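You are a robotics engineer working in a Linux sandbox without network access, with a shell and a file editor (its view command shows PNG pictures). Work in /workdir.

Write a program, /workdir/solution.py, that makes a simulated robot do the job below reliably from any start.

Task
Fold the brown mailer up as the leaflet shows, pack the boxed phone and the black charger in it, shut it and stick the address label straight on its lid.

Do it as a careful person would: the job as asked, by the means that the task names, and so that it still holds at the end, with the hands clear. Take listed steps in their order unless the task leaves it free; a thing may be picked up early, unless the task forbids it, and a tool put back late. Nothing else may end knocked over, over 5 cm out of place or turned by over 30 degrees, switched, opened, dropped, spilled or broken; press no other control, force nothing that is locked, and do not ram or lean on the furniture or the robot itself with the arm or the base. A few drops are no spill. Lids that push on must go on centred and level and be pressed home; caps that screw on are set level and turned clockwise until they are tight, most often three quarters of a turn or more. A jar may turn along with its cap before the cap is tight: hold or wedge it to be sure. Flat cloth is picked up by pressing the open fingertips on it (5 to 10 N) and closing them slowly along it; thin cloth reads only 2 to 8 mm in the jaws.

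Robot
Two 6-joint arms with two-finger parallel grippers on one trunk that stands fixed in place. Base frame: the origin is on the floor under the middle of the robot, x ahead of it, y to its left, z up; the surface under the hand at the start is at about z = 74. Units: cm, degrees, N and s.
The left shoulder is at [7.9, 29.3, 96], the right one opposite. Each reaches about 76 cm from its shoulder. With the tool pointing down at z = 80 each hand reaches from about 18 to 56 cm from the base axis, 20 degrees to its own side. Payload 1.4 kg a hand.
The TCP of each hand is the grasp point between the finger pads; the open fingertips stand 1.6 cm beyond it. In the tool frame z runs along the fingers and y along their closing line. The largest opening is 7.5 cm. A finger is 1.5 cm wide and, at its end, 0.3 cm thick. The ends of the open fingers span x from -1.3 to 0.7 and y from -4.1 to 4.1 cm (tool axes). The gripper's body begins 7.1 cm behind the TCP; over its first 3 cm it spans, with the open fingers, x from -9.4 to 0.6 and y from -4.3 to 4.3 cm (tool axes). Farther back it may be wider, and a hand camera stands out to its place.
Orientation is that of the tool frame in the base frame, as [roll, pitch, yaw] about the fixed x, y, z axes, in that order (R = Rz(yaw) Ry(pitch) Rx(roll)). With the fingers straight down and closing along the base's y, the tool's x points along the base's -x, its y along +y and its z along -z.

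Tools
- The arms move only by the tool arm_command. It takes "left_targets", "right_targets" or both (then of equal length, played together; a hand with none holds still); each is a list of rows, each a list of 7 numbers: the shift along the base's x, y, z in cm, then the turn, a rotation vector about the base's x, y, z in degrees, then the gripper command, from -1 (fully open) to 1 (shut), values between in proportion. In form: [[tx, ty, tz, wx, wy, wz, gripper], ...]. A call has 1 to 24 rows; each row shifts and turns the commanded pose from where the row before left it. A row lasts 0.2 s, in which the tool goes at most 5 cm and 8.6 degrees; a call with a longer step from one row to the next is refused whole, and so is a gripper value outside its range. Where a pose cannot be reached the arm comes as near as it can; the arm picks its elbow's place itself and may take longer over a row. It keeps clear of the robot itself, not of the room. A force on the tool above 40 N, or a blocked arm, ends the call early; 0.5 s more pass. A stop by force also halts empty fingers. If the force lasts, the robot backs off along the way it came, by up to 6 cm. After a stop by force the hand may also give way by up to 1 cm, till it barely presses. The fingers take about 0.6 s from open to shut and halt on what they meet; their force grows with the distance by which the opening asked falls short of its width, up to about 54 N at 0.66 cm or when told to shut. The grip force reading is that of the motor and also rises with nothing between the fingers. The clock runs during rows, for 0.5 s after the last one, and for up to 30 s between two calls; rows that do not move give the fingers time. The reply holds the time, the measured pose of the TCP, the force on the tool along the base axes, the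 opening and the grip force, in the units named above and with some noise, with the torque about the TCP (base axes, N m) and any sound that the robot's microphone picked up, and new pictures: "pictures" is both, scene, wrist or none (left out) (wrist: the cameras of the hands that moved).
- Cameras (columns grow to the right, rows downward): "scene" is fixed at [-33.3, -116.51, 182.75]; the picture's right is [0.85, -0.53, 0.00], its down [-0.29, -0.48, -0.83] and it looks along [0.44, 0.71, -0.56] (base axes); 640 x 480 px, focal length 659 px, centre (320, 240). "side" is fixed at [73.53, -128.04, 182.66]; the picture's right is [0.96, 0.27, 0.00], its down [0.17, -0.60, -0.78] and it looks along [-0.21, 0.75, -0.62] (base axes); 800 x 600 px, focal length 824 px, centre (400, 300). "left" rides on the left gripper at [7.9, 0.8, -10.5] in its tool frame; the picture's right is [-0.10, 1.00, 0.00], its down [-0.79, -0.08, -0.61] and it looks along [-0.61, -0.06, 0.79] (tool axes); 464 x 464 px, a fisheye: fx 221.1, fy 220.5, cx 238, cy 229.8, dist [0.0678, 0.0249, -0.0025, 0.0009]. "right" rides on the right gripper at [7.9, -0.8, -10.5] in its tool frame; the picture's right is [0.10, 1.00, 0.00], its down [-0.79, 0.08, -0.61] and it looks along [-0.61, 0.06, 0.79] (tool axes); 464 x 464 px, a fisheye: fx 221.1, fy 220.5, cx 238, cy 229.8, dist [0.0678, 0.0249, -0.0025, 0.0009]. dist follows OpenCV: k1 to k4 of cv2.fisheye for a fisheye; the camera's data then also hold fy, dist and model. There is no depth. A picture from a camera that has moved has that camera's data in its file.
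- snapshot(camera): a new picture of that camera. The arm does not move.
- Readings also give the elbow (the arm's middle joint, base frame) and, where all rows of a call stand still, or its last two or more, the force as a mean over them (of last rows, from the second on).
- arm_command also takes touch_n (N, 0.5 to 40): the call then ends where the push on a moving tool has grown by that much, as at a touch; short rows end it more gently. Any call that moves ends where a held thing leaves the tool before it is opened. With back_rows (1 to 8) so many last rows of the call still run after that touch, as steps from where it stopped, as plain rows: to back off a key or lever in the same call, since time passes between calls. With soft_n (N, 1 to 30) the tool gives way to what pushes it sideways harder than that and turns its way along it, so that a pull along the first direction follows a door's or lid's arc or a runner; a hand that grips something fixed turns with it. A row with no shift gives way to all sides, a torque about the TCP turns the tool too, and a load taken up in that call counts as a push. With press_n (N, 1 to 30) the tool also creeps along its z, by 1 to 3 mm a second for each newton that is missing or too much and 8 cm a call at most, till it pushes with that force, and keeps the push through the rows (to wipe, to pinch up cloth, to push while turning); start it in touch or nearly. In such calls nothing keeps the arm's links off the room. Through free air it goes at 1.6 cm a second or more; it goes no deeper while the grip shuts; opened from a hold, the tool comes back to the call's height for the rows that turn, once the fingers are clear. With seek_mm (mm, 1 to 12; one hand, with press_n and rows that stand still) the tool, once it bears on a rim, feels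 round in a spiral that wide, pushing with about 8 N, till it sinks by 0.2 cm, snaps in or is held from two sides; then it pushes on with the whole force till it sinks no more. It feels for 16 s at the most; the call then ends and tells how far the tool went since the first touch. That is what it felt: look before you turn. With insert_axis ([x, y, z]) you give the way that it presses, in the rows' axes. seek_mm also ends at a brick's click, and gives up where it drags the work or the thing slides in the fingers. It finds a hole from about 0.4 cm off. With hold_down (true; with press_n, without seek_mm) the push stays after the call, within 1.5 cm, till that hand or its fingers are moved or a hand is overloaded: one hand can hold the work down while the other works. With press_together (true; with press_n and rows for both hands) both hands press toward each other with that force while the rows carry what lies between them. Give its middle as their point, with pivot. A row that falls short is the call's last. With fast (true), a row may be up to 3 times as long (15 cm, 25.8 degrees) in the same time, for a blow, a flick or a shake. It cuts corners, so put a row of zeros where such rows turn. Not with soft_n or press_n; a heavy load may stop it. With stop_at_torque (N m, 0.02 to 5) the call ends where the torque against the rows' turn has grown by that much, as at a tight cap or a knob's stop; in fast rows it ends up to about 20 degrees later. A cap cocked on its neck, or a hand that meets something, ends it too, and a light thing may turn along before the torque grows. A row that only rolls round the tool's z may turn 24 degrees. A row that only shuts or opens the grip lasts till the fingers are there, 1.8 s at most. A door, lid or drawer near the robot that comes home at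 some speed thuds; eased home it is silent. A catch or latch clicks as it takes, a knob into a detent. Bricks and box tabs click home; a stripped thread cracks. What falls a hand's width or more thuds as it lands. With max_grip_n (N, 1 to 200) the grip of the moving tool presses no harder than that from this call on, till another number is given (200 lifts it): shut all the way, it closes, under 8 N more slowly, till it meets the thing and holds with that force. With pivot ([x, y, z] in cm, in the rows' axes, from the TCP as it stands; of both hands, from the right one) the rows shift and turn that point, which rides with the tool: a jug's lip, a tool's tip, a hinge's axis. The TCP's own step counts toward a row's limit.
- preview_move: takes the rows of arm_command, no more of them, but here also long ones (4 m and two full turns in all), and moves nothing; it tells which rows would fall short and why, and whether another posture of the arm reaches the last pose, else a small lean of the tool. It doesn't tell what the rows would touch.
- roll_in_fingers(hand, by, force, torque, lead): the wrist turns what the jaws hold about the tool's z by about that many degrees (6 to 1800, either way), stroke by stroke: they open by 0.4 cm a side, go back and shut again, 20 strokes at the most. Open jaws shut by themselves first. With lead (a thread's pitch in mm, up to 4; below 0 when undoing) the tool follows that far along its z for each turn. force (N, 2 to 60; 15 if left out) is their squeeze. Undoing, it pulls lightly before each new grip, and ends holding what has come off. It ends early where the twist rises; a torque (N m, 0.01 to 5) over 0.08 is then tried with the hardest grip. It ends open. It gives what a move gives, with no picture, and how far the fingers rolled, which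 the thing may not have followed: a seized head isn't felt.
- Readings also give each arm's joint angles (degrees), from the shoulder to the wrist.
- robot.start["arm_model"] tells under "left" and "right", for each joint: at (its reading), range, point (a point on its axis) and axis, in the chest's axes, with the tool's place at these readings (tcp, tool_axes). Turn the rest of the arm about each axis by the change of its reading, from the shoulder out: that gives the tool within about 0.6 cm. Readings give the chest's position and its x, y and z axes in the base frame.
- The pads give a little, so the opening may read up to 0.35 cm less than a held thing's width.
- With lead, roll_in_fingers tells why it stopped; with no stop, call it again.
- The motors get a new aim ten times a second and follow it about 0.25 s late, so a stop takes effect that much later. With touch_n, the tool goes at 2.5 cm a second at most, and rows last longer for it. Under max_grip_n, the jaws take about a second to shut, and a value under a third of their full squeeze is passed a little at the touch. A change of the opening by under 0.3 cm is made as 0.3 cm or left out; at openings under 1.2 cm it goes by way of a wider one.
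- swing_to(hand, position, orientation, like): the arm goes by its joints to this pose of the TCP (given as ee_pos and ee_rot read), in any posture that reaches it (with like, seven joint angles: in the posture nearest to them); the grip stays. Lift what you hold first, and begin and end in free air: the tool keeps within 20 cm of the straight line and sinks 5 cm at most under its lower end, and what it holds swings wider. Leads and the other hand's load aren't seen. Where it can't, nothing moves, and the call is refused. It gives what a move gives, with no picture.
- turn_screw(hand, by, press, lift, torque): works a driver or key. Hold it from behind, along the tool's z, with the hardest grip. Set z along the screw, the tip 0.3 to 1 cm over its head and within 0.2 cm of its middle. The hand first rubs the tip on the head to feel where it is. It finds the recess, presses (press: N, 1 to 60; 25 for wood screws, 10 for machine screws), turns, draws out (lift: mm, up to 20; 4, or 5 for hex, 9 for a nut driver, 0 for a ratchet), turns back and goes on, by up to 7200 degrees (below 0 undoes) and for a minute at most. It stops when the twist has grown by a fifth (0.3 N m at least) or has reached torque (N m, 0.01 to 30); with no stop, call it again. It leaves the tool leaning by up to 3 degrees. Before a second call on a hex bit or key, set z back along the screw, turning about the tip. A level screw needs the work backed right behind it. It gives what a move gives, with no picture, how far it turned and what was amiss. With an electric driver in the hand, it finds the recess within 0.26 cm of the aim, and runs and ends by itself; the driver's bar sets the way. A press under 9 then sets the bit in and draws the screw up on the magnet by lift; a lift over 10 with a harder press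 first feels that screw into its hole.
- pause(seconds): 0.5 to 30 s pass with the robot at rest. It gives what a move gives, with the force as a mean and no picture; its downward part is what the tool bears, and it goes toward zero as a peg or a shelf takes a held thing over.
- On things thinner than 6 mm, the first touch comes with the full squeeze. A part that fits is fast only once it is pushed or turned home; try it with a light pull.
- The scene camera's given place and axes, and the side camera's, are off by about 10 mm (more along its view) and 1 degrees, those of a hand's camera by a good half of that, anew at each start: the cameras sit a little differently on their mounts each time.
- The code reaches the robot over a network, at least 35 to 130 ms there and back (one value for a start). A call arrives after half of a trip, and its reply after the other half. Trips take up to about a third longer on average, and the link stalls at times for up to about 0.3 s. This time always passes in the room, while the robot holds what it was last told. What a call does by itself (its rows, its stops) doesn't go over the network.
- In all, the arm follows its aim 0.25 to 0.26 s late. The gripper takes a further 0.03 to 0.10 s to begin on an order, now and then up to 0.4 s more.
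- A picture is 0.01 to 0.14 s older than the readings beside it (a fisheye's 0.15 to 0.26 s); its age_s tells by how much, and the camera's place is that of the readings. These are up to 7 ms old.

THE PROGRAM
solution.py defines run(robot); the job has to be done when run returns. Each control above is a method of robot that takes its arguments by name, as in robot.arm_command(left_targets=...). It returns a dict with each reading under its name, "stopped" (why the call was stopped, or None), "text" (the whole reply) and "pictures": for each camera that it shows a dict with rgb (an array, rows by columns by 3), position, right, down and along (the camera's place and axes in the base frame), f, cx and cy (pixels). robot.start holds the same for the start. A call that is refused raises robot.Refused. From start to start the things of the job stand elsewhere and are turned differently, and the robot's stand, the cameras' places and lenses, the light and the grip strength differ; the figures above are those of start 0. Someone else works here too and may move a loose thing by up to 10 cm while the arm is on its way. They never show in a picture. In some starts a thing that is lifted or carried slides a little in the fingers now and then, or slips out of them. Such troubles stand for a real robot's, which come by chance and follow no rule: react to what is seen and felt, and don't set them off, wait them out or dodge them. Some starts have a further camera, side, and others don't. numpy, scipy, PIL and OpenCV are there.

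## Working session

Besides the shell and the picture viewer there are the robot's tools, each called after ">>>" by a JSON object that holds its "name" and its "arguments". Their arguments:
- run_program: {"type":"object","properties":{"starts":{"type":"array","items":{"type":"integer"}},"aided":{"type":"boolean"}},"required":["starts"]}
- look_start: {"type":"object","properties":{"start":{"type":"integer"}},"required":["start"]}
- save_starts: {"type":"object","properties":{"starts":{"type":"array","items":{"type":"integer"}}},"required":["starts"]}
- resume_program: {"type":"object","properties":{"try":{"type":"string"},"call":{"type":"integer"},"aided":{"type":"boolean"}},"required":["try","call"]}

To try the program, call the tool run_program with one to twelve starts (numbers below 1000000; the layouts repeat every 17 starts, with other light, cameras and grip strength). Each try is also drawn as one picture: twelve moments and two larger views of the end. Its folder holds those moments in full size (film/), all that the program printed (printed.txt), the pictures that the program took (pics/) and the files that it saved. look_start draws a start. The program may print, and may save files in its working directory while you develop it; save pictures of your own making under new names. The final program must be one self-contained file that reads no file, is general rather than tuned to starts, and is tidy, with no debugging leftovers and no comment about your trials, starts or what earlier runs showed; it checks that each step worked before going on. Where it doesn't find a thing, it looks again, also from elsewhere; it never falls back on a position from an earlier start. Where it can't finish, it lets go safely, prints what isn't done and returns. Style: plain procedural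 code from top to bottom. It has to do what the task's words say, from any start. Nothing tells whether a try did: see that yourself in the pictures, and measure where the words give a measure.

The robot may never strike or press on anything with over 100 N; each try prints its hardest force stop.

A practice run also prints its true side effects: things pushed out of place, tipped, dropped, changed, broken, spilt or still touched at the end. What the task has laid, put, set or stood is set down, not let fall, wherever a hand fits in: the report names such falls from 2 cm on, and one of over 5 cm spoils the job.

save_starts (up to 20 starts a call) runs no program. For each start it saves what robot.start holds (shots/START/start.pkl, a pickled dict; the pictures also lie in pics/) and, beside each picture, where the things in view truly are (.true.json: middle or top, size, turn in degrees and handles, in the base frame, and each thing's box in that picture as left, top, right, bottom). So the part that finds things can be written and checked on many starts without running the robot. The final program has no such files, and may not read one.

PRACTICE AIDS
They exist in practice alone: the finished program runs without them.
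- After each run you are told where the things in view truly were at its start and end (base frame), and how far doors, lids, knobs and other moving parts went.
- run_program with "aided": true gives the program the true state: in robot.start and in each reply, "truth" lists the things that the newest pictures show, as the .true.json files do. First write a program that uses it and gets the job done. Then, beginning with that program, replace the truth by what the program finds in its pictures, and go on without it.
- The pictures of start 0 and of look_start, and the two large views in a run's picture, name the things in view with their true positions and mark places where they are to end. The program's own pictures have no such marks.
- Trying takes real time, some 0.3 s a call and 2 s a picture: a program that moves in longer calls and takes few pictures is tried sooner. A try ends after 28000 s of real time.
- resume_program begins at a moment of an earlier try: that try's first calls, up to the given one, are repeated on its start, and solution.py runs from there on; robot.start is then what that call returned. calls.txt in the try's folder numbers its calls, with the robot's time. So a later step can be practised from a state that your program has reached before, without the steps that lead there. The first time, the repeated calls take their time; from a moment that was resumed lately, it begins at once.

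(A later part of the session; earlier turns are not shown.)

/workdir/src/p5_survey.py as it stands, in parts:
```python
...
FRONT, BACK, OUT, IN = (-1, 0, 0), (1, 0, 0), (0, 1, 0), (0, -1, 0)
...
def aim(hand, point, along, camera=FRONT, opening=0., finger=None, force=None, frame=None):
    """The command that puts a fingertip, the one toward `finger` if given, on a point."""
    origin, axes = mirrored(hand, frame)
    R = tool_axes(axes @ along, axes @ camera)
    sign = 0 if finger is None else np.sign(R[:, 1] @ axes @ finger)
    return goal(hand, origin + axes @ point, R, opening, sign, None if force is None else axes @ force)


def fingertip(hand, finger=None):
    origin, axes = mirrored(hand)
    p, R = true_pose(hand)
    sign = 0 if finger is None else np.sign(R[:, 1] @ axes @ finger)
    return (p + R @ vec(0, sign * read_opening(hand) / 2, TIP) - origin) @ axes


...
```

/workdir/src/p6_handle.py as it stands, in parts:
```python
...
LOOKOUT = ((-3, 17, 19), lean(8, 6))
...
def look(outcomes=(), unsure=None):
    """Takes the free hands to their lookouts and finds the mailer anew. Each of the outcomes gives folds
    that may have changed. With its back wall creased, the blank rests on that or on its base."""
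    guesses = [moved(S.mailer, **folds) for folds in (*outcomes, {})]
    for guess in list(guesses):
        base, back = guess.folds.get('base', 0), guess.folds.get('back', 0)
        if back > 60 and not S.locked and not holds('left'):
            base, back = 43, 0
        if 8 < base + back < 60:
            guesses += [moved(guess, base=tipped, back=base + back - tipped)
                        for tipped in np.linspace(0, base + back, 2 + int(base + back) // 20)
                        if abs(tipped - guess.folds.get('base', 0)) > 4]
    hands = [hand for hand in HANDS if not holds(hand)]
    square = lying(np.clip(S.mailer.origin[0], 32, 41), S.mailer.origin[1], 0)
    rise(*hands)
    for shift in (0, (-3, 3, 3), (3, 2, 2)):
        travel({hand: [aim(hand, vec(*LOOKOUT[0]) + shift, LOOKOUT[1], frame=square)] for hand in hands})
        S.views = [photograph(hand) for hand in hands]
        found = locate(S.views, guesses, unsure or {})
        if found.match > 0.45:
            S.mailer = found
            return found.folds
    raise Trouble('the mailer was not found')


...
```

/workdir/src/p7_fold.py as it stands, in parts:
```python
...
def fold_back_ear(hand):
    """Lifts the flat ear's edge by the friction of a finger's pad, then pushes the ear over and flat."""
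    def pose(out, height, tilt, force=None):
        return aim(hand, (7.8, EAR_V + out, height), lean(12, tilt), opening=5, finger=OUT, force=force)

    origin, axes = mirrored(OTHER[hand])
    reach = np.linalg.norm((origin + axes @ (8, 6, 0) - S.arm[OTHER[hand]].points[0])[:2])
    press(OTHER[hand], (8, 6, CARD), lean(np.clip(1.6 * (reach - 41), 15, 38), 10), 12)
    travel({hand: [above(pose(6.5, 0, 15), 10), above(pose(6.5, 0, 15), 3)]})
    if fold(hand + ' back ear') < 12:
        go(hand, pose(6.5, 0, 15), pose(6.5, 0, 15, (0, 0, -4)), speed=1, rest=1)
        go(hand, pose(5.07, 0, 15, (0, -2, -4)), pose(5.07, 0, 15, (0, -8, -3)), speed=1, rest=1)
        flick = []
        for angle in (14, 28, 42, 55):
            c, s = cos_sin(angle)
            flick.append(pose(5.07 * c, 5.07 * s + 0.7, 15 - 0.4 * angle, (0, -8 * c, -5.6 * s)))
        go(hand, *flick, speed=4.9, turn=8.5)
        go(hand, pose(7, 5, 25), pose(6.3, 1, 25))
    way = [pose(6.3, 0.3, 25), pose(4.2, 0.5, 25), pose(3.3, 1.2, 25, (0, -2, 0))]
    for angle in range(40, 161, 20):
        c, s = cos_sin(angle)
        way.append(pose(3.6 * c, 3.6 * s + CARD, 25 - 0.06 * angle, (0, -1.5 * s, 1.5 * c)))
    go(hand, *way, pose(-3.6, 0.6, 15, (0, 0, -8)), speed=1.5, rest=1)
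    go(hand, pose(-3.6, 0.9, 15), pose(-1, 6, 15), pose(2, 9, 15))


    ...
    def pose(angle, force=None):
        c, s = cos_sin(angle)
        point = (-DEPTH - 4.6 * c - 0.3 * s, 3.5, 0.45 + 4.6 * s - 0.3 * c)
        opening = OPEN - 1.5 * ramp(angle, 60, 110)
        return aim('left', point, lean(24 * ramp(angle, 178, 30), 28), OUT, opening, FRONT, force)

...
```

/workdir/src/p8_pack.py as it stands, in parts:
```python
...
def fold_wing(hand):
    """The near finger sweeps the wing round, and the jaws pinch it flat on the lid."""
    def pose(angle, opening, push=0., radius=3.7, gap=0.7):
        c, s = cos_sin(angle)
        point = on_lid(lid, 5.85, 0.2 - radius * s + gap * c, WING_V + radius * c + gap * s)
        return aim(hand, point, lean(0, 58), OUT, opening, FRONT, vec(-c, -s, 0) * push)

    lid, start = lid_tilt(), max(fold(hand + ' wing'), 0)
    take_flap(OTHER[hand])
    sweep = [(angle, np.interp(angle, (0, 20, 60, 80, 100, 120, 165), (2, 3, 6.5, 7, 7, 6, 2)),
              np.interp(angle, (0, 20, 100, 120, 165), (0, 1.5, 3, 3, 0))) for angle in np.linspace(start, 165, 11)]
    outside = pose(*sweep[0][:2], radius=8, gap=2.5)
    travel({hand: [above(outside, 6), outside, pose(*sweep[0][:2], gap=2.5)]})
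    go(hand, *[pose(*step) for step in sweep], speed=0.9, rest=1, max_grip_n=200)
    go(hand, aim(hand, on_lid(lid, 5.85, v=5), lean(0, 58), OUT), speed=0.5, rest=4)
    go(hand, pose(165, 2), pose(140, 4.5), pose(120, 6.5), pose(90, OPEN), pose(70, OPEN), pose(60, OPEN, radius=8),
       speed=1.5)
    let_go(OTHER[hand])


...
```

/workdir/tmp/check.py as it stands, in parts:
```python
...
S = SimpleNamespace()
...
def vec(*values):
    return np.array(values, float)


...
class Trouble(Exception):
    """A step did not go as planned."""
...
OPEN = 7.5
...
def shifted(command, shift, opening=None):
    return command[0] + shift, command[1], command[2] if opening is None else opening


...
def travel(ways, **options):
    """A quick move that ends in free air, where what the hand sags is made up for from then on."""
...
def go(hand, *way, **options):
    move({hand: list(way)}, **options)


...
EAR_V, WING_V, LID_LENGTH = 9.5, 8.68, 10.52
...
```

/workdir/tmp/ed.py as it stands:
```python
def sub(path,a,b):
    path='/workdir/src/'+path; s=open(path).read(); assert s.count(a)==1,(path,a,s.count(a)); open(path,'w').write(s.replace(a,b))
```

```bash
cd /workdir; cat runs/139_start171/log.txt | cut -c1-260 | head -60; grep -n "fold_wing" runs/137_start171/log.txt | cut -c1-200 | head -30; grep -n "fold_wing" runs/137_start180/log.txt | cut -c1-200 | head -30
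```

```text
at 350
resumed 5 11.3
   want 0 [ 6.52 12.38 12.44]
#351  L[ 7.6 12.3 12.2] w2.00 g0 F[5 0 0] R[ 5.3 4.8 20. ] w0.20 g59 F[0 0 5]    M(39.5,-0.4,-3,t0) bw=90 fw=89 lbe=90 lfe=90 liw=99 low=90 lwt=81 rbe=90 rfe=90 riw=98 row=90 rwt=81
   finger [ 6.61 12.33 12.24]
   want 16 [ 5.44 12.43 12.48]
#354  L[ 6.9 12.3 12.2] w2.80 g0 F[2 0 1] R[ 5.3 4.8 20. ] w0.20 g60 F[-1 1 6]    M(39.5,-0.4,-3,t0) bw=90 fw=89 lbe=90 lfe=90 liw=99 llw=10 low=90 lwt=81 rbe=90 rfe=90 riw=98 row=90 rwt=81
   finger [ 5.51 12.3  12.21]
   want 33 [ 4.4  12.16 12.52]
#357  L[ 6.9 12.2 12.3] w4.17 g0 F[ 6 1 -1] R[ 5.2 4.8 20. ] w0.20 g60 F[-1 0 5]    M(39.4,-0.5,-2,t0) bw=90 fw=89 lbe=90 lfe=90 liw=99 llw=14 low=90 lwt=81 rbe=90 rfe=90 riw=98 row=90 rwt=81
   finger [ 4.78 12.18 12.29]
   want 50 [ 3.47 11.62 12.56]
#360  L[ 7.1 12. 12.4] w5.55 g0 F[ 2 2 -1] R[ 5.1 4.8 19.9] w0.20 g59 F[-1 0 5]    M(39.3,-0.5,-2,t0) bw=90 fw=89 lbe=90 lfe=90 liw=98 llw=19 low=90 lwt=81 rbe=90 rfe=90 riw=98 row=90 rwt=81
   finger [ 4.32 11.98 12.35]
   want 66 [ 2.73 10.82 12.59]
#363  L[ 7. 11.4 12.5] w6.65 g0 F[ 6 2 -1] R[ 5.1 4.8 19.9] w0.20 g59 F[ 0 -1 6]    M(39.2,-0.5,-1,t0) bw=90 fw=89 lbe=90 lfe=90 liw=98 llw=32 low=90 lwt=81 rbe=90 rfe=90 riw=98 row=90 rwt=81
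   finger [ 3.66 11.41 12.39]
   want 82 [ 2.25  9.86 12.61]
#366  L[ 6.7 10.3 12.4] w7.03 g0 F[ 6 5 -2] R[ 5.1 4.8 19.9] w0.20 g59 F[ 0 -1 7]    M(39.2,-0.5,-1,t0) bw=90 fw=89 lbe=90 lfe=90 liw=98 llw=57 low=90 lwt=81 rbe=90 rfe=90 riw=98 row=90 rwt=81
   finger [ 3.14 10.34 12.35]
   want 99 [ 2.06  8.79 12.62]
#369  L[ 6.6 9.3 12.5] w7.05 g0 F[2 4 0] R[ 5.1 4.8 19.9] w0.20 g59 F[ 0 -1 7]    M(39.2,-0.5,-1,t0) bw=90 fw=89 lbe=90 lfe=90 liw=98 llw=85 low=90 lwt=81 rbe=90 rfe=90 riw=98 row=90 rwt=81
   finger [ 3.12  9.24 12.38]
   want 116 [ 2.18  7.72 12.61]
#372  L[ 5.7 7.8 12.4] w6.30 g0 F[ 3 2 -1] R[ 5.2 4.8 19.9] w0.20 g59 F[-2 -1 5]    M(39.3,-0.6,-2,t0) bw=90 fw=89 lbe=90 lfe=90 liw=98 llw=118 low=90 lwt=81 rbe=90 rfe=90 riw=98 row=90 rwt=81
   finger [ 2.58  7.84 12.35]
   want 132 [ 2.61  6.72 12.6 ]
#375  L[ 5.6 6.9 12.4] w5.00 g0 F[4 1 0] R[ 5.3 4.8 20. ] w0.20 g58 F[0 0 4]    M(39.3,-0.6,-2,t0) bw=90 fw=89 lbe=90 lfe=90 liw=98 llw=136 low=90 lwt=81 rbe=90 rfe=90 riw=98 row=90 rwt=81
   finger [ 3.08  6.94 12.42]
   want 148 [ 3.29  5.89 12.57]
#378  L[ 5.3 6.5 12.4] w3.80 g1 F[ 2 2 -1] R[ 5.3 4.8 20. ] w0.20 g59 F[-3 -2 4]    M(39.4,-0.5,-3,t0) bw=90 fw=89 lbe=90 lfe=90 liw=98 llw=146 low=90 lwt=81 rbe=90 rfe=90 riw=98 row=90 rwt=81
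   finger [ 3.42  6.44 12.38]
   want 165 [ 4.19  5.29 12.53]
#381  L[ 4.9 5.7 12.3] w2.05 g1 F[ 0 1 -2] R[ 5.4 4.8 20. ] w0.20 g59 F[-1 -2 4]    M(39.4,-0.5,-3,t0) bw=90 fw=89 lbe=90 lfe=90 liw=98 llw=156 low=90 lwt=81 rbe=90 rfe=90 riw=98 row=90 rwt=81
   finger [ 3.9   5.74 12.3 ]
331:#347 fold_wing:82>take_flap:67 R[ 5.2 4.6 20. ] w5.05 g0 F[-3 -1 -1]    
332:#348 fold_wing:82>take_flap:68 R[ 5.2 4.7 20. ] w0.20 g59 F[-2 -1 0]    
333:#349 fold_wing:82>take_flap:71 R[ 5.3 4.8 20. ] w0.20 g59 F[0 1 6]    
334:#350 attempt:66>fold_wing:86 L[ 9.3 12.2 11.8] w2.00 g0 F[ 0 0 -2]    
335:#351 attempt:66>fold_wing:87 L[ 6.9 6.9 12.6] w2.02 g0 F[4 5 0]    
336:#352 attempt:66>fold_wing:88 L[ 6.6 6.5 12.5] w0.00 g43 F[-1 5 0]    
337:#353 attempt:66>fold_wing:89 L[ 3.5 13.3 12.8] w7.47 g0 F[ 2 0 -1]    
338:#354 fold_wing:91>let_go:52 R[ 4.6 4.8 20. ] w0.20 g59 F[2 0 2]    
339:#355 fold_wing:91>let_go:54 R[ 4.6 4.8 20. ] w4.00 g0 F[2 2 1]    
340:#356 fold_wing:91>let_go:55 R[ 4.4 8.2 27.4] w4.00 g0 F[4 1 1]    
346:#367 fold_wing:82>take_flap:67 R[ 5.1 4.9 20. ] w5.00 g0 F[-2 -1 -1]    
347:#368 fold_wing:82>take_flap:68 R[ 5.1 4.9 19.9] w0.00 g45 F[-3 -1 -1]    
355:#376 fold_wing:82>take_flap:67 R[ 5.2 4.8 18.7] w5.05 g0 F[ 3 2 -2]    
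356:#377 fold_wing:82>take_flap:68 R[ 6.  4.5 20.7] w0.20 g59 F[1 1 2]    
357:#378 fold_wing:82>take_flap:71 R[ 6.1 4.5 20.7] w0.20 g58 F[-3 0 4]    
358:#379 attempt:66>fold_wing:86 L[ 8.2 13.4 12.6] w3.40 g0 F[-2 0 2]    
359:#380 attempt:66>fold_wing:87 L[ 5.1 5.9 12.3] w1.98 g1 F[-1 2 1]    
360:#381 attempt:66>fold_wing:88 L[ 5.5 5.7 12.3] w0.60 g59 F[-4 3 0]    
361:#382 attempt:66>fold_wing:89 L[ 3.1 13.3 12.4] w7.47 g0 F[ 1 0 -1]    
362:#383 fold_wing:91>let_go:52 R[ 6.  4.4 20.8] w0.20 g60 F[3 1 1]    
363:#384 fold_wing:91>let_go:54 R[ 5.9 4.5 20.7] w4.00 g0 F[-1 -1 -1]    
364:#385 fold_wing:91>let_go:55 R[ 5.9 4.7 21.8] w4.00 g0 F[1 1 0]   SHORT row 1 (row 1: joint 4 at its end (1 is at the shoulder); short by 1.9 cm and 0.0 degrees) 
365:#386 fold_wing:91>let_go:55 R[ 5.7 5.1 22. ] w4.00 g0 F[-1 -1 -1]   SHORT row 1 (row 1: joint 4 at its end (1 is at the shoulder); short by 4.1 cm and 0.0 degrees) 
366:#387 fold_wing:91>let_go:55 R[ 5.7 5.2 22.2] w4.00 g0 F[2 1 0]   SHORT row 1 (row 1: joint 4 at its end (1 is at the shoulder); short by 4.5 cm and 0.0 degrees) 
380:#399 fold_wing:82>take_flap:67 L[ 4.6 4.8 20.2] w4.95 g0 F[-3 0 -1]    
381:#400 fold_wing:82>take_flap:68 L[ 4.6 4.8 20.2] w0.20 g59 F[-2 0 0]    
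382:#401 fold_wing:82>take_flap:71 L[ 4.7 4.9 20.1] w0.20 g59 F[-4 0 4]    
383:#402 attempt:66>fold_wing:86 R[ 7.6 16.6 18.5] w2.00 g0 F[4 0 2]   SHORT row 14 (row 14: joint 4 at its end (1 is at the shoulder); short by 0.6 cm and 3.0 degrees) 
384:#403 attempt:66>fold_wing:86 R[ 8.2 12.6 12. ] w2.00 g0 F[-2 0 -1]    
385:#404 attempt:66>fold_wing:87 R[ 4.7 6. 12.2] w1.98 g0 F[ 1 -2 -1]    
349:#367 fold_wing:82>take_flap:67 R[ 5.2 4.8 20.1] w5.02 g0 F[-3 -1 -1]    
350:#368 fold_wing:82>take_flap:68 R[ 5.3 4.7 20.1] w0.23 g57 F[-3 -2 0]    
351:#369 fold_wing:82>take_flap:71 R[ 5.3 4.8 20. ] w0.23 g57 F[-3 -1 4]    
352:#370 attempt:66>fold_wing:86 L[ 8.9 12.4 12.1] w2.01 g0 F[ 2 0 -1]    
353:#371 attempt:66>fold_wing:87 L[ 4.8 5.8 12. ] w2.05 g1 F[2 2 0]    
354:#372 attempt:66>fold_wing:88 L[ 5.1 5.8 12. ] w0.61 g57 F[-2 3 0]    
355:#373 attempt:66>fold_wing:89 L[ 2.9 13.2 12.4] w7.49 g0 F[3 0 0]    
356:#374 fold_wing:91>let_go:52 R[ 5.4 4.8 20.1] w0.23 g57 F[-2 -2 -1]    
357:#375 fold_wing:91>let_go:54 R[ 5.4 4.8 20.1] w4.03 g0 F[-2 -1 -1]    
358:#376 fold_wing:91>let_go:55 R[ 5.3 8.4 26.9] w4.03 g0 F[ 0 0 -1]    
364:#382 fold_wing:82>take_flap:67 L[ 4.8 4.8 20.3] w4.98 g0 F[-3 2 -1]    
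365:#383 fold_wing:82>take_flap:68 L[ 4.9 4.8 20.4] w0.23 g57 F[-1 1 0]    
366:#384 fold_wing:82>take_flap:71 L[ 4.9 4.8 20.2] w0.23 g57 F[-3 2 3]    
367:#385 attempt:66>fold_wing:86 R[ 8.9 12.4 12.1] w2.01 g0 F[ 1 -1 0]    
368:#386 attempt:66>fold_wing:87 R[ 6.4 7.2 12.3] w1.98 g0 F[ 1 -6 0]    
369:#387 attempt:66>fold_wing:88 R[ 5.9 6.1 12.4] w0.00 g44 F[-2 -4 0]    
370:#388 attempt:66>fold_wing:89 R[ 3.2 13.4 12.2] w7.49 g0 F[ 2 0 -1]    
371:#389 fold_wing:91>let_go:52 L[ 4.3 4.8 20.4] w0.23 g57 F[0 0 0]    
372:#390 fold_wing:91>let_go:54 L[ 4.4 4.8 20.4] w4.03 g0 F[ 0 -1 0]    
373:#391 fold_wing:91>let_go:55 L[ 3.7 8.4 27.4] w4.03 g0 F[-2 0 -2]    
377:#396 fold_wing:82>take_flap:67 L[ 4.5 4.9 20.3] w4.98 g0 F[-2 1 0]    
378:#397 fold_wing:82>take_flap:68 L[ 4.6 4.8 20.3] w0.23 g57 F[0 1 1]    
379:#398 fold_wing:82>take_flap:71 L[ 4.5 4.9 20.1] w0.23 g57 F[-3 2 4]    
380:#399 attempt:66>fold_wing:86 R[ 7.4 13.2 12.8] w4.22 g0 F[-2 0 0]    
381:#400 attempt:66>fold_wing:87 R[ 4.4 5.9 11.7] w1.98 g0 F[-2 -3 -1]    
382:#401 attempt:66>fold_wing:88 R[ 5.  5.7 11.8] w0.61 g34 F[-4 -3 0]    
383:#402 attempt:66>fold_wing:89 R[ 3. 13.2 11.8] w7.49 g0 F[ 4 1 -1]    
384:#403 fold_wing:91>let_go:52 L[ 4.8 5.1 20.3] w0.23 g58 F[-1 1 -1]    
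385:#404 fold_wing:91>let_go:54 L[ 4.9 5.1 20.4] w4.03 g0 F[-2 2 0]    
386:#405 fold_wing:91>let_go:55 L[ 3.9 8.4 27.1] w4.03 g0 F[-1 -1 -3]    
```

```bash
cd /workdir; grep -n "WING_V\|EAR_V =" src/p3_see.py | head; grep -n "fold_back_ear" runs/137_start179/log.txt | cut -c1-220 | head -24; echo; cut -c1-240 runs/138_start179/log.txt | head -40
```

```text
63:EAR_V, WING_V, LID_LENGTH = 9.5, 8.68, 10.52
75:    wing = [(12.2, WING_V), (12.45, 10.0), (13.35, 11.5), (14.7, 12.9), (16.5, 14.27), (19.75, 14.27),
76:            (21.7, WING_V)]
82:        'lid': ('back', (1, 0), LID_U, symmetric([(LID_U, WING_V), (22.39, WING_V)], about_u)),
89:                ('wing', 'lid', WING_V, wing),
42:#62 fold_back_ear:22>press:62 L[8.2 5.9 3.8] w0.00 g45 F[ 0 -1 2]    
43:#63 fold_back_ear:22>press:63 L[7.9 6. 0.3] w0.00 g44 F[ 0 1 16]    
44:#64 <lambda>:28>fold_back_ear:23 R[ 7.9 13.3 4. ] w5.05 g0 F[1 0 1]    
45:#65 <lambda>:28>fold_back_ear:25 R[ 7.7 13.6 0.6] w5.05 g0 F[-1 -1 4]    
46:#66 <lambda>:28>fold_back_ear:26 R[ 7.3 11.7 0.8] w5.10 g3 F[-2 -8 3]    
47:#67 <lambda>:28>fold_back_ear:31 R[7.7 7.2 4. ] w5.05 g0 F[ 0 -1 -1]    
48:#68 <lambda>:28>fold_back_ear:32 R[ 8. 13.6 2.2] w5.05 g0 F[-1 -1 0]    
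49:#69 <lambda>:28>fold_back_ear:37 R[ 7. 11.7 0.5] w5.05 g0 F[ 1 -1 -1]  STOP stopped in row 14 (right hand): the force on the tool passed its limit at 40 N (the readin  
58:#78 fold_back_ear:22>press:62 L[8.1 6.1 4.2] w0.00 g44 F[-1 0 1]    
59:#79 fold_back_ear:22>press:63 L[7.6 6.5 0.3] w0.00 g45 F[-1 2 12]    
60:#80 <lambda>:28>fold_back_ear:23 R[ 7.7 13.4 4.2] w5.00 g0 F[0 1 2]    
61:#81 <lambda>:28>fold_back_ear:37 R[7.2 3.9 1.3] w4.97 g0 F[-1 -2 11]    
62:#82 <lambda>:28>fold_back_ear:38 R[7.7 8.9 9.4] w5.00 g0 F[ 2 2 -1]    
81:#101 fold_back_ear:22>press:62 R[7.9 5.8 3.8] w0.00 g43 F[1 0 2]    
82:#102 fold_back_ear:22>press:63 R[7.8 6.1 0.1] w0.00 g44 F[-1 0 12]    
83:#103 <lambda>:30>fold_back_ear:23 L[ 8.1 13.5 4.2] w5.05 g0 F[1 0 1]    
84:#104 <lambda>:30>fold_back_ear:25 L[ 7.7 13.7 0.7] w5.03 g0 F[-1 0 5]    
85:#105 <lambda>:30>fold_back_ear:26 L[ 7.5 11.7 0.9] w5.10 g3 F[-1 8 3]    
86:#106 <lambda>:30>fold_back_ear:31 L[7.5 9.3 4.3] w5.08 g2 F[-4 6 3]    
87:#107 <lambda>:30>fold_back_ear:32 L[ 8.1 13.9 2.5] w5.05 g0 F[-1 0 3]    
88:#108 <lambda>:30>fold_back_ear:37 L[7.4 3.9 1.4] w5.03 g0 F[-3 1 11]    
89:#109 <lambda>:30>fold_back_ear:38 L[7.9 9. 9.3] w5.05 g0 F[ 2 -2 0]    

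at 68
resumed 5 14.1
M(25.6,4.2,5,t0) rbe=4
#70  L[7.9 6.1 0.3] w0.00 g45 F[ 0 2 16] R[ 8. 13.6 1.5] w5.05 g0 F[0 1 2]    M(25.6,4.2,5,t0) rbe=4
   finger [ 7.99 15.93  0.44]
#72  L[7.9 6.1 0.3] w0.00 g45 F[ 0 0 16] R[ 7.5 12.1 1.4] w5.05 g1 F[-1 -3 2]    M(25.6,4.2,5,t0) rbe=4
   finger [ 7.48 14.41  0.35]
#74  L[7.9 6.1 0.3] w0.00 g44 F[-1 0 16] R[ 7.5 11.9 1.6] w5.10 g2 F[ 0 -6 -1]    M(25.6,4.2,5,t0) rbe=6
   finger [ 7.47 14.25  0.59]
#76  L[7.9 6.1 0.3] w0.00 g44 F[-1 0 16] R[ 7.5 11.6 2.7] w5.08 g2 F[ 0 -5 -3]    M(25.6,4.2,5,t0) rbe=20
   finger [ 7.5  14.    1.79]
#78  L[7.9 6.1 0.3] w0.00 g44 F[-1 -1 16] R[ 7.5 11.3 3.2] w5.10 g2 F[ 0 -7 0]    M(25.6,4.2,5,t0) rbe=28
   finger [ 7.49 13.7   2.41]
#80  L[7.9 6.1 0.3] w0.00 g45 F[-1 1 16] R[ 7.6 10.7 3.7] w5.10 g3 F[ 0 -9 4]    M(25.6,4.2,5,t0) rbe=37
   finger [ 7.5  13.21  3.06]
#82  L[7.9 6.1 0.3] w0.00 g45 F[ 0 1 16] R[ 7.5 10.2 4.1] w5.10 g4 F[ -2 -10  7]    M(25.6,4.2,5,t0) rbe=46
   finger [ 7.5  12.66  3.6 ]
#84  L[7.9 6.1 0.3] w0.00 g44 F[ 0 1 17] R[7.5 9.8 4.2] w5.12 g4 F[ -1 -12 10]    M(25.6,4.2,5,t0) rbe=50
   finger [ 7.49 12.32  3.81]
#86  L[7.9 6.1 0.3] w0.00 g44 F[-1 2 17] R[ 7.5 11.  2.3] w5.15 g6 F[ 1 -13  6]    M(25.6,4.2,5,t0) rbe=25
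   finger [ 7.46 13.52  2.13]
#88  L[7.8 6.4 0.3] w0.00 g45 F[ 0 2 16] R[ 6.9 10.8 0.5] w5.15 g5 F[ 0 -13  2]    M(25.3,5.0,3,t0) rbe=4
   finger [ 6.81 13.39  0.44]
```

```bash
cd /workdir/tmp; python - <<'E'
from ed import sub
sub('p7_fold.py', """    go(hand, *way, pose(-3.6, 0.6, 15, (0, 0, -8)), speed=1.5, rest=1)
""", """    go(hand, *way[:6], speed=1.5)
    if fingertip(hand, OUT)[1] > EAR_V + 2.7:
        raise Trouble(f"the finger is caught on the {hand} back ear's edge")
    go(hand, *way[6:], pose(-3.6, 0.6, 15, (0, 0, -8)), speed=1.5, rest=1)
""")
sub('p8_pack.py', """    go(hand, *[pose(*step) for step in sweep], speed=0.9, rest=1, max_grip_n=200)
""", """    for step in sweep:
        go(hand, pose(*step), speed=0.9, rest=1, max_grip_n=200)
""")
sub('p8_pack.py', """    go(hand, pose(165, 2), pose(140, 4.5), pose(120, 6.5), pose(90, OPEN), pose(70, OPEN), pose(60, OPEN, radius=8),
       speed=1.5)
""", """    go(hand, pose(165, 2), pose(140, 4.5), pose(120, 6.5), pose(90, OPEN), pose(70, OPEN), pose(50, OPEN, radius=9.5),
       speed=1.5)
""")
sub('p8_pack.py', '''    """The near finger sweeps the wing round, and the jaws pinch it flat on the lid."""''',
 '''    """The near finger sweeps the wing round, step by step so that the jaws keep up with the arm.
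    They then pinch it flat on the lid."""''')
sub('p6_handle.py', """        travel({hand: [aim(hand, vec(*LOOKOUT[0]) + shift, LOOKOUT[1], frame=square)] for hand in hands})
""", """        poses = {hand: aim(hand, vec(*LOOKOUT[0]) + shift, LOOKOUT[1], frame=square) for hand in hands}
        travel({hand: [shifted(pose, 0, S.command[hand][2]), pose] for hand, pose in poses.items()})
""")
E
cd ..; grep -n "def photograph" -A22 src/p4_calib.py; cat tmp/l.sh
```

```text
19:def photograph(hand):
20-    view = make_view(S.robot.snapshot(camera=hand)['pictures'][hand])
21-    p, R = view.tool = read_pose(hand)
22-    view.hand, view.joints, view.opening = hand, read_joints(hand), read_opening(hand)
23-    view.mount = R.T @ (view.position - p), R.T @ view.axes
24-    view.position, view.axes = camera_pose(view, S.error[hand])
25-    y, z = np.mgrid[-7:7:0.08, -17:1.8:0.08]
26-    beyond = abs(y) - view.opening / 2
27-    finger = (beyond > -0.25 + 0.1 * np.minimum(z, 0)) & (beyond < 0.75 - 0.35 * z)
28-    own = np.where(z > -5.2, finger, abs(y) < max(4.8, 2.7 + view.opening / 2))
29-    faces = [np.c_[np.full(own.sum(), 0.78), y[own], z[own]]]
30-    x, z = np.mgrid[-9.4:0.8:0.08, -7:1.7:0.08]
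31-    pad = x > 1.15 * (z - TIP) - 1.3
32-    faces += [np.c_[x[pad], np.full(pad.sum(), side * view.opening / 2), z[pad]] for side in (1, -1)]
33-    p, R = true_pose(hand)
34-    pixels = project(view, p + np.concatenate(faces) @ R.T)
35-    covered = np.zeros_like(view.open)
36-    covered[tuple(np.clip(pixels[:, ::-1].round().astype(int), 0, np.array(covered.shape) - 1).T)] = 1
37-    view.open *= 1 - cv2.dilate(covered, disc(2))
38-    view.clear *= view.open
39-    return view
40-
41-
#!/bin/bash
# compact log summary: l.sh RUNprefix
for d in /workdir/runs/$1*; do echo "-- $(basename $d)"; grep -E '^==|LOOK|rouble|TROUBLE|STOP|SHORT|NOTE' $d/log.txt | sed 's/  */ /g' | cut -c1-${2:-230}; done
```

```bash
cd /workdir; cat src/p1_math.py src/p3_see.py
```

```text
import re
from functools import partial
from itertools import product
from types import SimpleNamespace

import cv2
import numpy as np

HANDS = ('left', 'right')
SIDE = {'left': 1, 'right': -1}
OTHER = {'left': 'right', 'right': 'left'}
TABLE = 74.0
UP = np.array([0., 0., 1.])

S = SimpleNamespace()


# ---------------------------------------------------------------- rotations

def vec(*values):
    return np.array(values, float)


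def unit(v):
    return v / (np.linalg.norm(v, axis=-1, keepdims=True) + 1e-12)


def cos_sin(degrees):
    return np.cos(np.radians(degrees)), np.sin(np.radians(degrees))


def rot(w):
    """The matrix of a rotation vector in degrees."""
    return cv2.Rodrigues(np.radians(np.asarray(w, float)))[0]


def rotvec(R):
    return np.degrees(cv2.Rodrigues(np.ascontiguousarray(R))[0].ravel())


def rot_x(a):
    return rot((a, 0, 0))


def rot_y(a):
    return rot((0, a, 0))


def rot_z(a):
    return rot((0, 0, a))


def heading(R):
    return float(np.degrees(np.arctan2(R[1, 0], R[0, 0])))


def slope(direction):
    """By how many degrees a direction points below the level."""
    return float(np.degrees(np.arcsin(-direction[2])))


def wrapped(angle, period=360):
    return (angle + period / 2) % period - period / 2


def tool_axes(along, camera_side):
    """The tool's frame from the way its fingers point and the side its camera is on."""
    z = unit(vec(*along))
    x = unit(vec(*camera_side) - z * (z @ camera_side))
    return np.array([x, np.cross(z, x), z]).T


class Trouble(Exception):
    """A step did not go as planned."""
from p2_arm import *


# ---------------------------------------------------------------- cameras

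def project(view, points):
    """Pixels of points given in the base frame."""
    X = (points - view.position) @ view.axes
    radius = np.hypot(X[..., 0], X[..., 1]) + 1e-9
    angle = np.minimum(np.arctan2(radius, X[..., 2]), 1.4)
    bent = angle * np.polyval(view.lens, angle ** 2)
    return view.centre + view.focal * X[..., :2] * (bent / radius)[..., None]


def sample(image, pixels):
    flat = pixels.reshape(len(pixels), -1, 2).astype(np.float32)
    values = cv2.remap(image, flat[..., 0], flat[..., 1], cv2.INTER_LINEAR)
    return values.reshape(pixels.shape[:-1] + image.shape[2:])


def disc(radius):
    return cv2.getStructuringElement(cv2.MORPH_ELLIPSE, (2 * radius + 1,) * 2)


def ramp(x, low, high):
    return np.clip((x - low) / (high - low), 0, 1)


def table_grid(height, cell):
    """Points over the bench; rows run along x and columns along y."""
    xs, ys = np.arange(0, 100, cell), np.arange(-75, 75, cell)
    return np.stack(np.broadcast_arrays(xs[:, None], ys[None], TABLE + height), -1)


def make_view(picture):
    """A hand camera's picture as brightness, brownness and greenness against the bench's wood, all
    logarithmic. `open` is where the hand itself is not; `clear` leaves out other dark things too."""
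    u, _, vt = np.linalg.svd(np.array([picture['right'], picture['down'], picture['along']]).T)
    view = SimpleNamespace(
        position=vec(*picture['position']), axes=u @ vt, centre=vec(picture['cx'], picture['cy']),
        focal=vec(picture['f'], picture['fy']), lens=[*picture['dist'][::-1], 1])
    log = np.log(cv2.GaussianBlur(picture['rgb'].astype(np.float32), (0, 0), 0.7) + 4)
    tones = np.dstack([log.mean(2), log[..., 0] - log[..., 2], log[..., 1] - log[..., 2]])
    smooth = cv2.GaussianBlur(tones, (0, 0), 1.5)
    view.open = np.zeros(log.shape[:2], np.float32)
    cv2.circle(view.open[4:-4, 4:-4], np.round(view.centre - 4).astype(int), round(1.22 * picture['f']), 1, -1)
    pixels = project(view, table_grid(0, 1.)[20:70, 35:125])
    bench = sample(smooth, pixels)[sample(view.open, pixels) > 0.9]
    bench = bench[bench[:, 0] > np.percentile(bench[:, 0], 90) - 0.7]
    wood = np.median(bench[abs(bench[:, 1] - np.percentile(bench[:, 1], 80)) < 0.08], 0)
    view.tones, smooth = tones - wood, smooth - wood
    dark = ((smooth[..., 0] < -0.55) & (smooth[..., 1] < -0.35)).astype(np.uint8)
    view.clear = view.open * (1 - cv2.dilate(cv2.morphologyEx(dark, cv2.MORPH_OPEN, disc(3)), disc(3)))
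    return view


# ---------------------------------------------------------------- the mailer's shape
# Mailer frame: origin on the table under the middle of the base, u toward the lid, v to the left.
# The base and the back wall both hinge on the crease between them, which stays on the table.

CARD = 0.3
DEPTH, WIDTH, HEIGHT = 5.39, 9.83, 6.48
EAR_V, WING_V, LID_LENGTH = 9.5, 8.68, 10.52
LID_U = DEPTH + HEIGHT


def symmetric(half, flip):
    return half + [(flip[0] * u, flip[1] * v) for u, v in half[::-1]]


def mailer_panels():
    """name: (parent, direction from the crease outward, distance of the crease, outline)."""
    about_u, about_v = (1, -1), (-1, 1)
    ear = [(5.7, EAR_V), (5.7, 14.2), (6.1, 14.6), (10.1, 14.6), (11.55, 12.1), (11.7, EAR_V)]
    wing = [(12.2, WING_V), (12.45, 10.0), (13.35, 11.5), (14.7, 12.9), (16.5, 14.27), (19.75, 14.27),
            (21.7, WING_V)]
    panels = {
        'base': (None, (-1, 0), -DEPTH, symmetric([(-DEPTH, WIDTH), (DEPTH, WIDTH)], about_u)),
        'front': ('base', (-1, 0), DEPTH, symmetric(
            [(-DEPTH, EAR_V), (-LID_U, EAR_V), (-LID_U, 1.1), (-11.1, 0.8), (-10.8, 0.01)], about_u)),
        'back': (None, (1, 0), DEPTH, symmetric([(DEPTH, EAR_V), (LID_U, EAR_V)], about_u)),
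        'lid': ('back', (1, 0), LID_U, symmetric([(LID_U, WING_V), (22.39, WING_V)], about_u)),
        'flap': ('lid', (1, 0), 22.39, symmetric([(22.39, 8.3), (27.0, 8.15), (27.9, 7.6), (28.25, 6.7)], about_u)),
    }
    for hand, side in SIDE.items():
        for name, parent, crease, outline in (
                ('front ear', 'front', EAR_V, [(-u, v) for u, v in ear]),
                ('back ear', 'back', EAR_V, ear),
                ('wing', 'lid', WING_V, wing),
                ('wall', 'base', WIDTH, symmetric([(DEPTH, WIDTH), (DEPTH, 16.33)], about_v)),
                ('rim', hand + ' wall', 16.33, symmetric([(5.0, 16.33), (5.0, 17.0)], about_v)),
                ('liner', hand + ' rim', 17.0, symmetric([(5.0, 17.0), (4.75, 23.42)], about_v))):
            panels[f'{hand} {name}'] = (parent, (0, side), crease, [(u, side * v) for u, v in outline])
    return panels


PANELS = mailer_panels()
NAMES = list(PANELS)


def hangs_on(name, ancestor):
    return name is not None and (name == ancestor or hangs_on(PANELS[name][0], ancestor))


CARRIED = {ancestor: np.array([hangs_on(name, ancestor) for name in NAMES]) for ancestor in NAMES}


def panel_map():
    """Which panel lies where in the flat blank, 20 cells to the cm; -1 where there is none."""
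    cells = np.full((1200, 1200), -1, np.int16)
    for index, (_, _, _, outline) in enumerate(PANELS.values()):
        cv2.fillPoly(cells, [np.round((np.array(outline)[:, ::-1] + 30) * 320).astype(np.int32)], index, shift=4)
    return cells


PANEL_MAP = panel_map()


def panel_at(flat):
    cell = np.clip(np.round((flat[..., :2] + 30) * 20), 0, 1199).astype(int)
    return PANEL_MAP[cell[..., 0], cell[..., 1]]


def mailer_edges():
    """Short pieces of all edges: (panel, middle, half tangent, outward normal, is a crease)."""
    def on_crease(index, point):
        _, out, crease, _ = PANELS[NAMES[index]]
        return index >= 0 and abs(point[:2] @ out - crease) < 0.01

    pieces = []
    for index, (_, _, _, outline) in enumerate(PANELS.values()):
        corners = np.c_[outline, np.zeros(len(outline))]
        for a, b in zip(corners, np.roll(corners, -1, 0)):
            count = int(round(np.linalg.norm(b - a) / 1.3))
            out = unit(np.cross(b - a, UP)) * np.sign(cv2.contourArea(corners[:, :2].astype(np.float32), True))
            for k in range(count):
                middle = a + (b - a) * (k + 0.5) / count
                if on_crease(index, middle) or not on_crease(panel_at(middle + 0.1 * out), middle):
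                    pieces.append((index, middle, (b - a) / count / 2, out, on_crease(index, middle)))
    for u in (-3.4, -2.3, 2.3, 3.4):
        for v, out in ((8.9, 1), (9.45, -1), (-8.9, -1), (-9.45, 1)):
            pieces.append((0, vec(u, v, 0), vec(0.5, 0, 0), vec(0, out, 0), False))
    return [np.array(column) for column in zip(*pieces)]


EDGES = mailer_edges()


def panel_frames(origin, axes, folds):
    """Turn and shift that take each panel from the flat blank to its place."""
    frames = {None: (axes, origin + axes[:, 2] * CARD / 2)}
    for name, (parent, out, crease, _) in PANELS.items():
        R, t = frames[parent]
        out = vec(*out, 0)
        turn = rot(vec(out[1], -out[0], 0) * folds.get(name, 0))
        frames[name] = (R @ turn, t + R @ (out - turn @ out) * crease)
    return np.array([frames[n][0] for n in NAMES]), np.array([frames[n][1] for n in NAMES])


def placed_edges(origin, axes, folds, eye):
    """The pieces of the mailer's edges that show from a point: (panel, middle, half tangent, normal)."""
    R, t = panel_frames(origin, axes, folds)
    panel, middle, half, out, crease = EDGES
    middle, half, out = (np.einsum('nij,nj->ni', R[panel], x) for x in (middle, half, out))
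    middle = middle + t[panel]
    sight = unit(eye - middle)
    facing = np.sum(sight * R[panel, :, 2], 1)
    lift = R[panel, :, 2] * (np.sign(facing) * CARD / 2)[:, None]
    folded = np.array([abs(folds.get(name, 0)) > 45 for name in NAMES])[panel]
    near = ~crease | folded
    far = ~crease & (np.sum(sight * out, 1) > 0.25)
    pieces = np.r_[np.flatnonzero(near), np.flatnonzero(far)]
    points = np.r_[(middle + lift * ~crease[:, None])[near], (middle - lift)[far]]
    local, eyes = np.einsum('pnj,pji->pni', points - t[:, None], R), np.einsum('pj,pji->pi', eye - t, R)[:, None]
    share = local[..., 2] / (local[..., 2] - eyes[..., 2] + 1e-9)
    hidden = (panel_at(local + share[..., None] * (eyes - local)) == np.arange(len(NAMES))[:, None])
    hidden &= (share > 0) & (share < 1) & (abs(local[..., 2]) > 0.2)
    shown = ~hidden.any(0)
    return panel[pieces][shown], points[shown], half[pieces][shown], out[pieces][shown]


# ---------------------------------------------------------------- fitting edges

CHANCE = 0.35  # an edge backed less than this counts against a guess


def edge_marks(view, points, halves, reach, patch=None):
    """Where the picture has edges across each piece, up to `reach` pixels off. Given the image of
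    a patch, only where that ends, to the left of the pieces."""
    pixels = project(view, points)
    along = project(view, points + halves) - pixels
    normals = unit(along[:, ::-1] * (1, -1))
    steps = np.arange(-reach - 2, reach + 3)
    grid = (pixels[:, None, None] + normals[:, None, None] * steps[:, None, None]
            + along[:, None, None] * np.linspace(-0.8, 0.8, 5)[:, None])
    profile = sample(view.tones if patch is None else patch, grid).mean(2)
    fall = profile[:, :-2] - profile[:, 2:]
    change = np.hypot(0.5 * fall[..., 0], 0.9 * fall[..., 1]) if patch is None else np.maximum(0.15 * fall, 0)
    before, here, after = change[:, :-2], change[:, 1:-1], change[:, 2:]
    clear = sample(view.clear if patch is None else view.open, grid[:, 2:-2, 2]) > 0.5
    strength = np.where((here > before) & (here >= after) & clear, here ** 2 / (here ** 2 + 0.03 ** 2), 0)
    offsets = steps[2:-2] + np.clip((after - before) / (4 * here - 2 * before - 2 * after + 1e-9), -0.5, 0.5)
    weight = clear[:, reach] * np.clip(np.linalg.norm(along, axis=1) / 2 - 0.2, 0, 1)
    return normals, offsets, strength * weight[:, None] ** 0.5, weight


def pose_jacobian(view, points, normals, pivot):
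    """How far each piece moves across itself, in pixels, per cm of shift and degree of turn."""
    pixels = project(view, points)
    shift = np.stack([np.sum((project(view, points + 0.01 * e) - pixels) * normals, 1) * 100 for e in np.eye(3)], 1)
    return np.c_[shift, np.radians(np.cross(points - pivot, shift))]


def pull_to_edges(J, offsets, strength, information, gap, widths):
    """The step that best lays the pieces on edges, given a prior that is `gap` away."""
    step = np.zeros(J.shape[1])
    for width in widths:
        weight = strength * np.exp(-0.5 * ((offsets - (J @ step)[:, None]) / width) ** 2)
        total = weight.sum(1)
        wanted = (weight * offsets).sum(1) / (total + 1e-9)
        trust = total / (total + 0.2) / (2 * width) ** 2
        firmness = (J.T * trust) @ J + information
        step = np.linalg.solve(firmness, (J.T * trust) @ wanted + information @ gap)
    return step, firmness


def support(offsets, strength, width=1.0):
    return (strength * np.exp(-0.5 * (offsets / width) ** 2)).max(1)


def fit_mailer(views, mailer, pose_slack, camera_slack, fold_slack=None, reach=14):
    """Lays the mailer's edges on those in the pictures. The slacks say how far its pose, each
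    camera's pose and the named folds may be off. Returns the mailer and the adjusted views."""
    fold_slack = fold_slack or {}
    free = 6 + len(fold_slack)
    information = np.diag(np.r_[pose_slack, list(fold_slack.values()), np.tile(camera_slack, len(views))] ** -2.)
    views = [SimpleNamespace(**vars(view)) for view in views]
    origin, axes, folds = mailer.origin, mailer.axes, dict(mailer.folds)
    total = np.zeros(len(information))
    for width, last in ((reach / 2.2, reach / 6), (reach / 5, 1.1), (1.3, 0.8), (0.8, 0.8)):
        R, t = panel_frames(origin, axes, folds)
        blocks = []
        for k, view in enumerate(views):
            panel, points, halves, _ = placed_edges(origin, axes, folds, view.position)
            normals, offsets, strength, weight = edge_marks(view, points, halves, int(2.2 * width + 1.5))
            J = np.zeros((len(points), len(total)))
            J[:, :6] = pose_jacobian(view, points, normals, origin)
            J[:, free + 6 * k:free + 6 * k + 6] = -pose_jacobian(view, points, normals, view.position)
            for column, name in enumerate(fold_slack, 6):
                index, (out_u, out_v), crease = NAMES.index(name), *PANELS[name][1:3]
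                hinge, axis = t[index] + R[index] @ vec(out_u, out_v, 0) * crease, R[index] @ vec(out_v, -out_u, 0)
                J[:, column] = np.radians(np.sum(np.cross(axis, points - hinge) * J[:, :3], 1)) * CARRIED[name][panel]
            blocks.append((J, offsets, strength, weight))
        J, offsets, strength, weight = map(np.concatenate, zip(*blocks))
        step, firmness = pull_to_edges(J, offsets, strength, information, -total, np.geomspace(width, last, 6))
        total += step
        origin, axes = origin + step[:3], rot(step[3:6]) @ axes
        for name, change in zip(fold_slack, step[6:]):
            folds[name] = folds.get(name, 0) + change
        for view, change in zip(views, step[free:].reshape(-1, 6)):
            view.position, view.axes = view.position + change[:3], rot(change[3:]) @ view.axes
    backing = support(offsets, strength)
    return SimpleNamespace(
        origin=origin, axes=axes, folds=folds, firmness=firmness, score=weight @ (backing - CHANCE),
        match=weight @ backing / (weight.sum() + 1e-9), seen=weight.sum()), views
```

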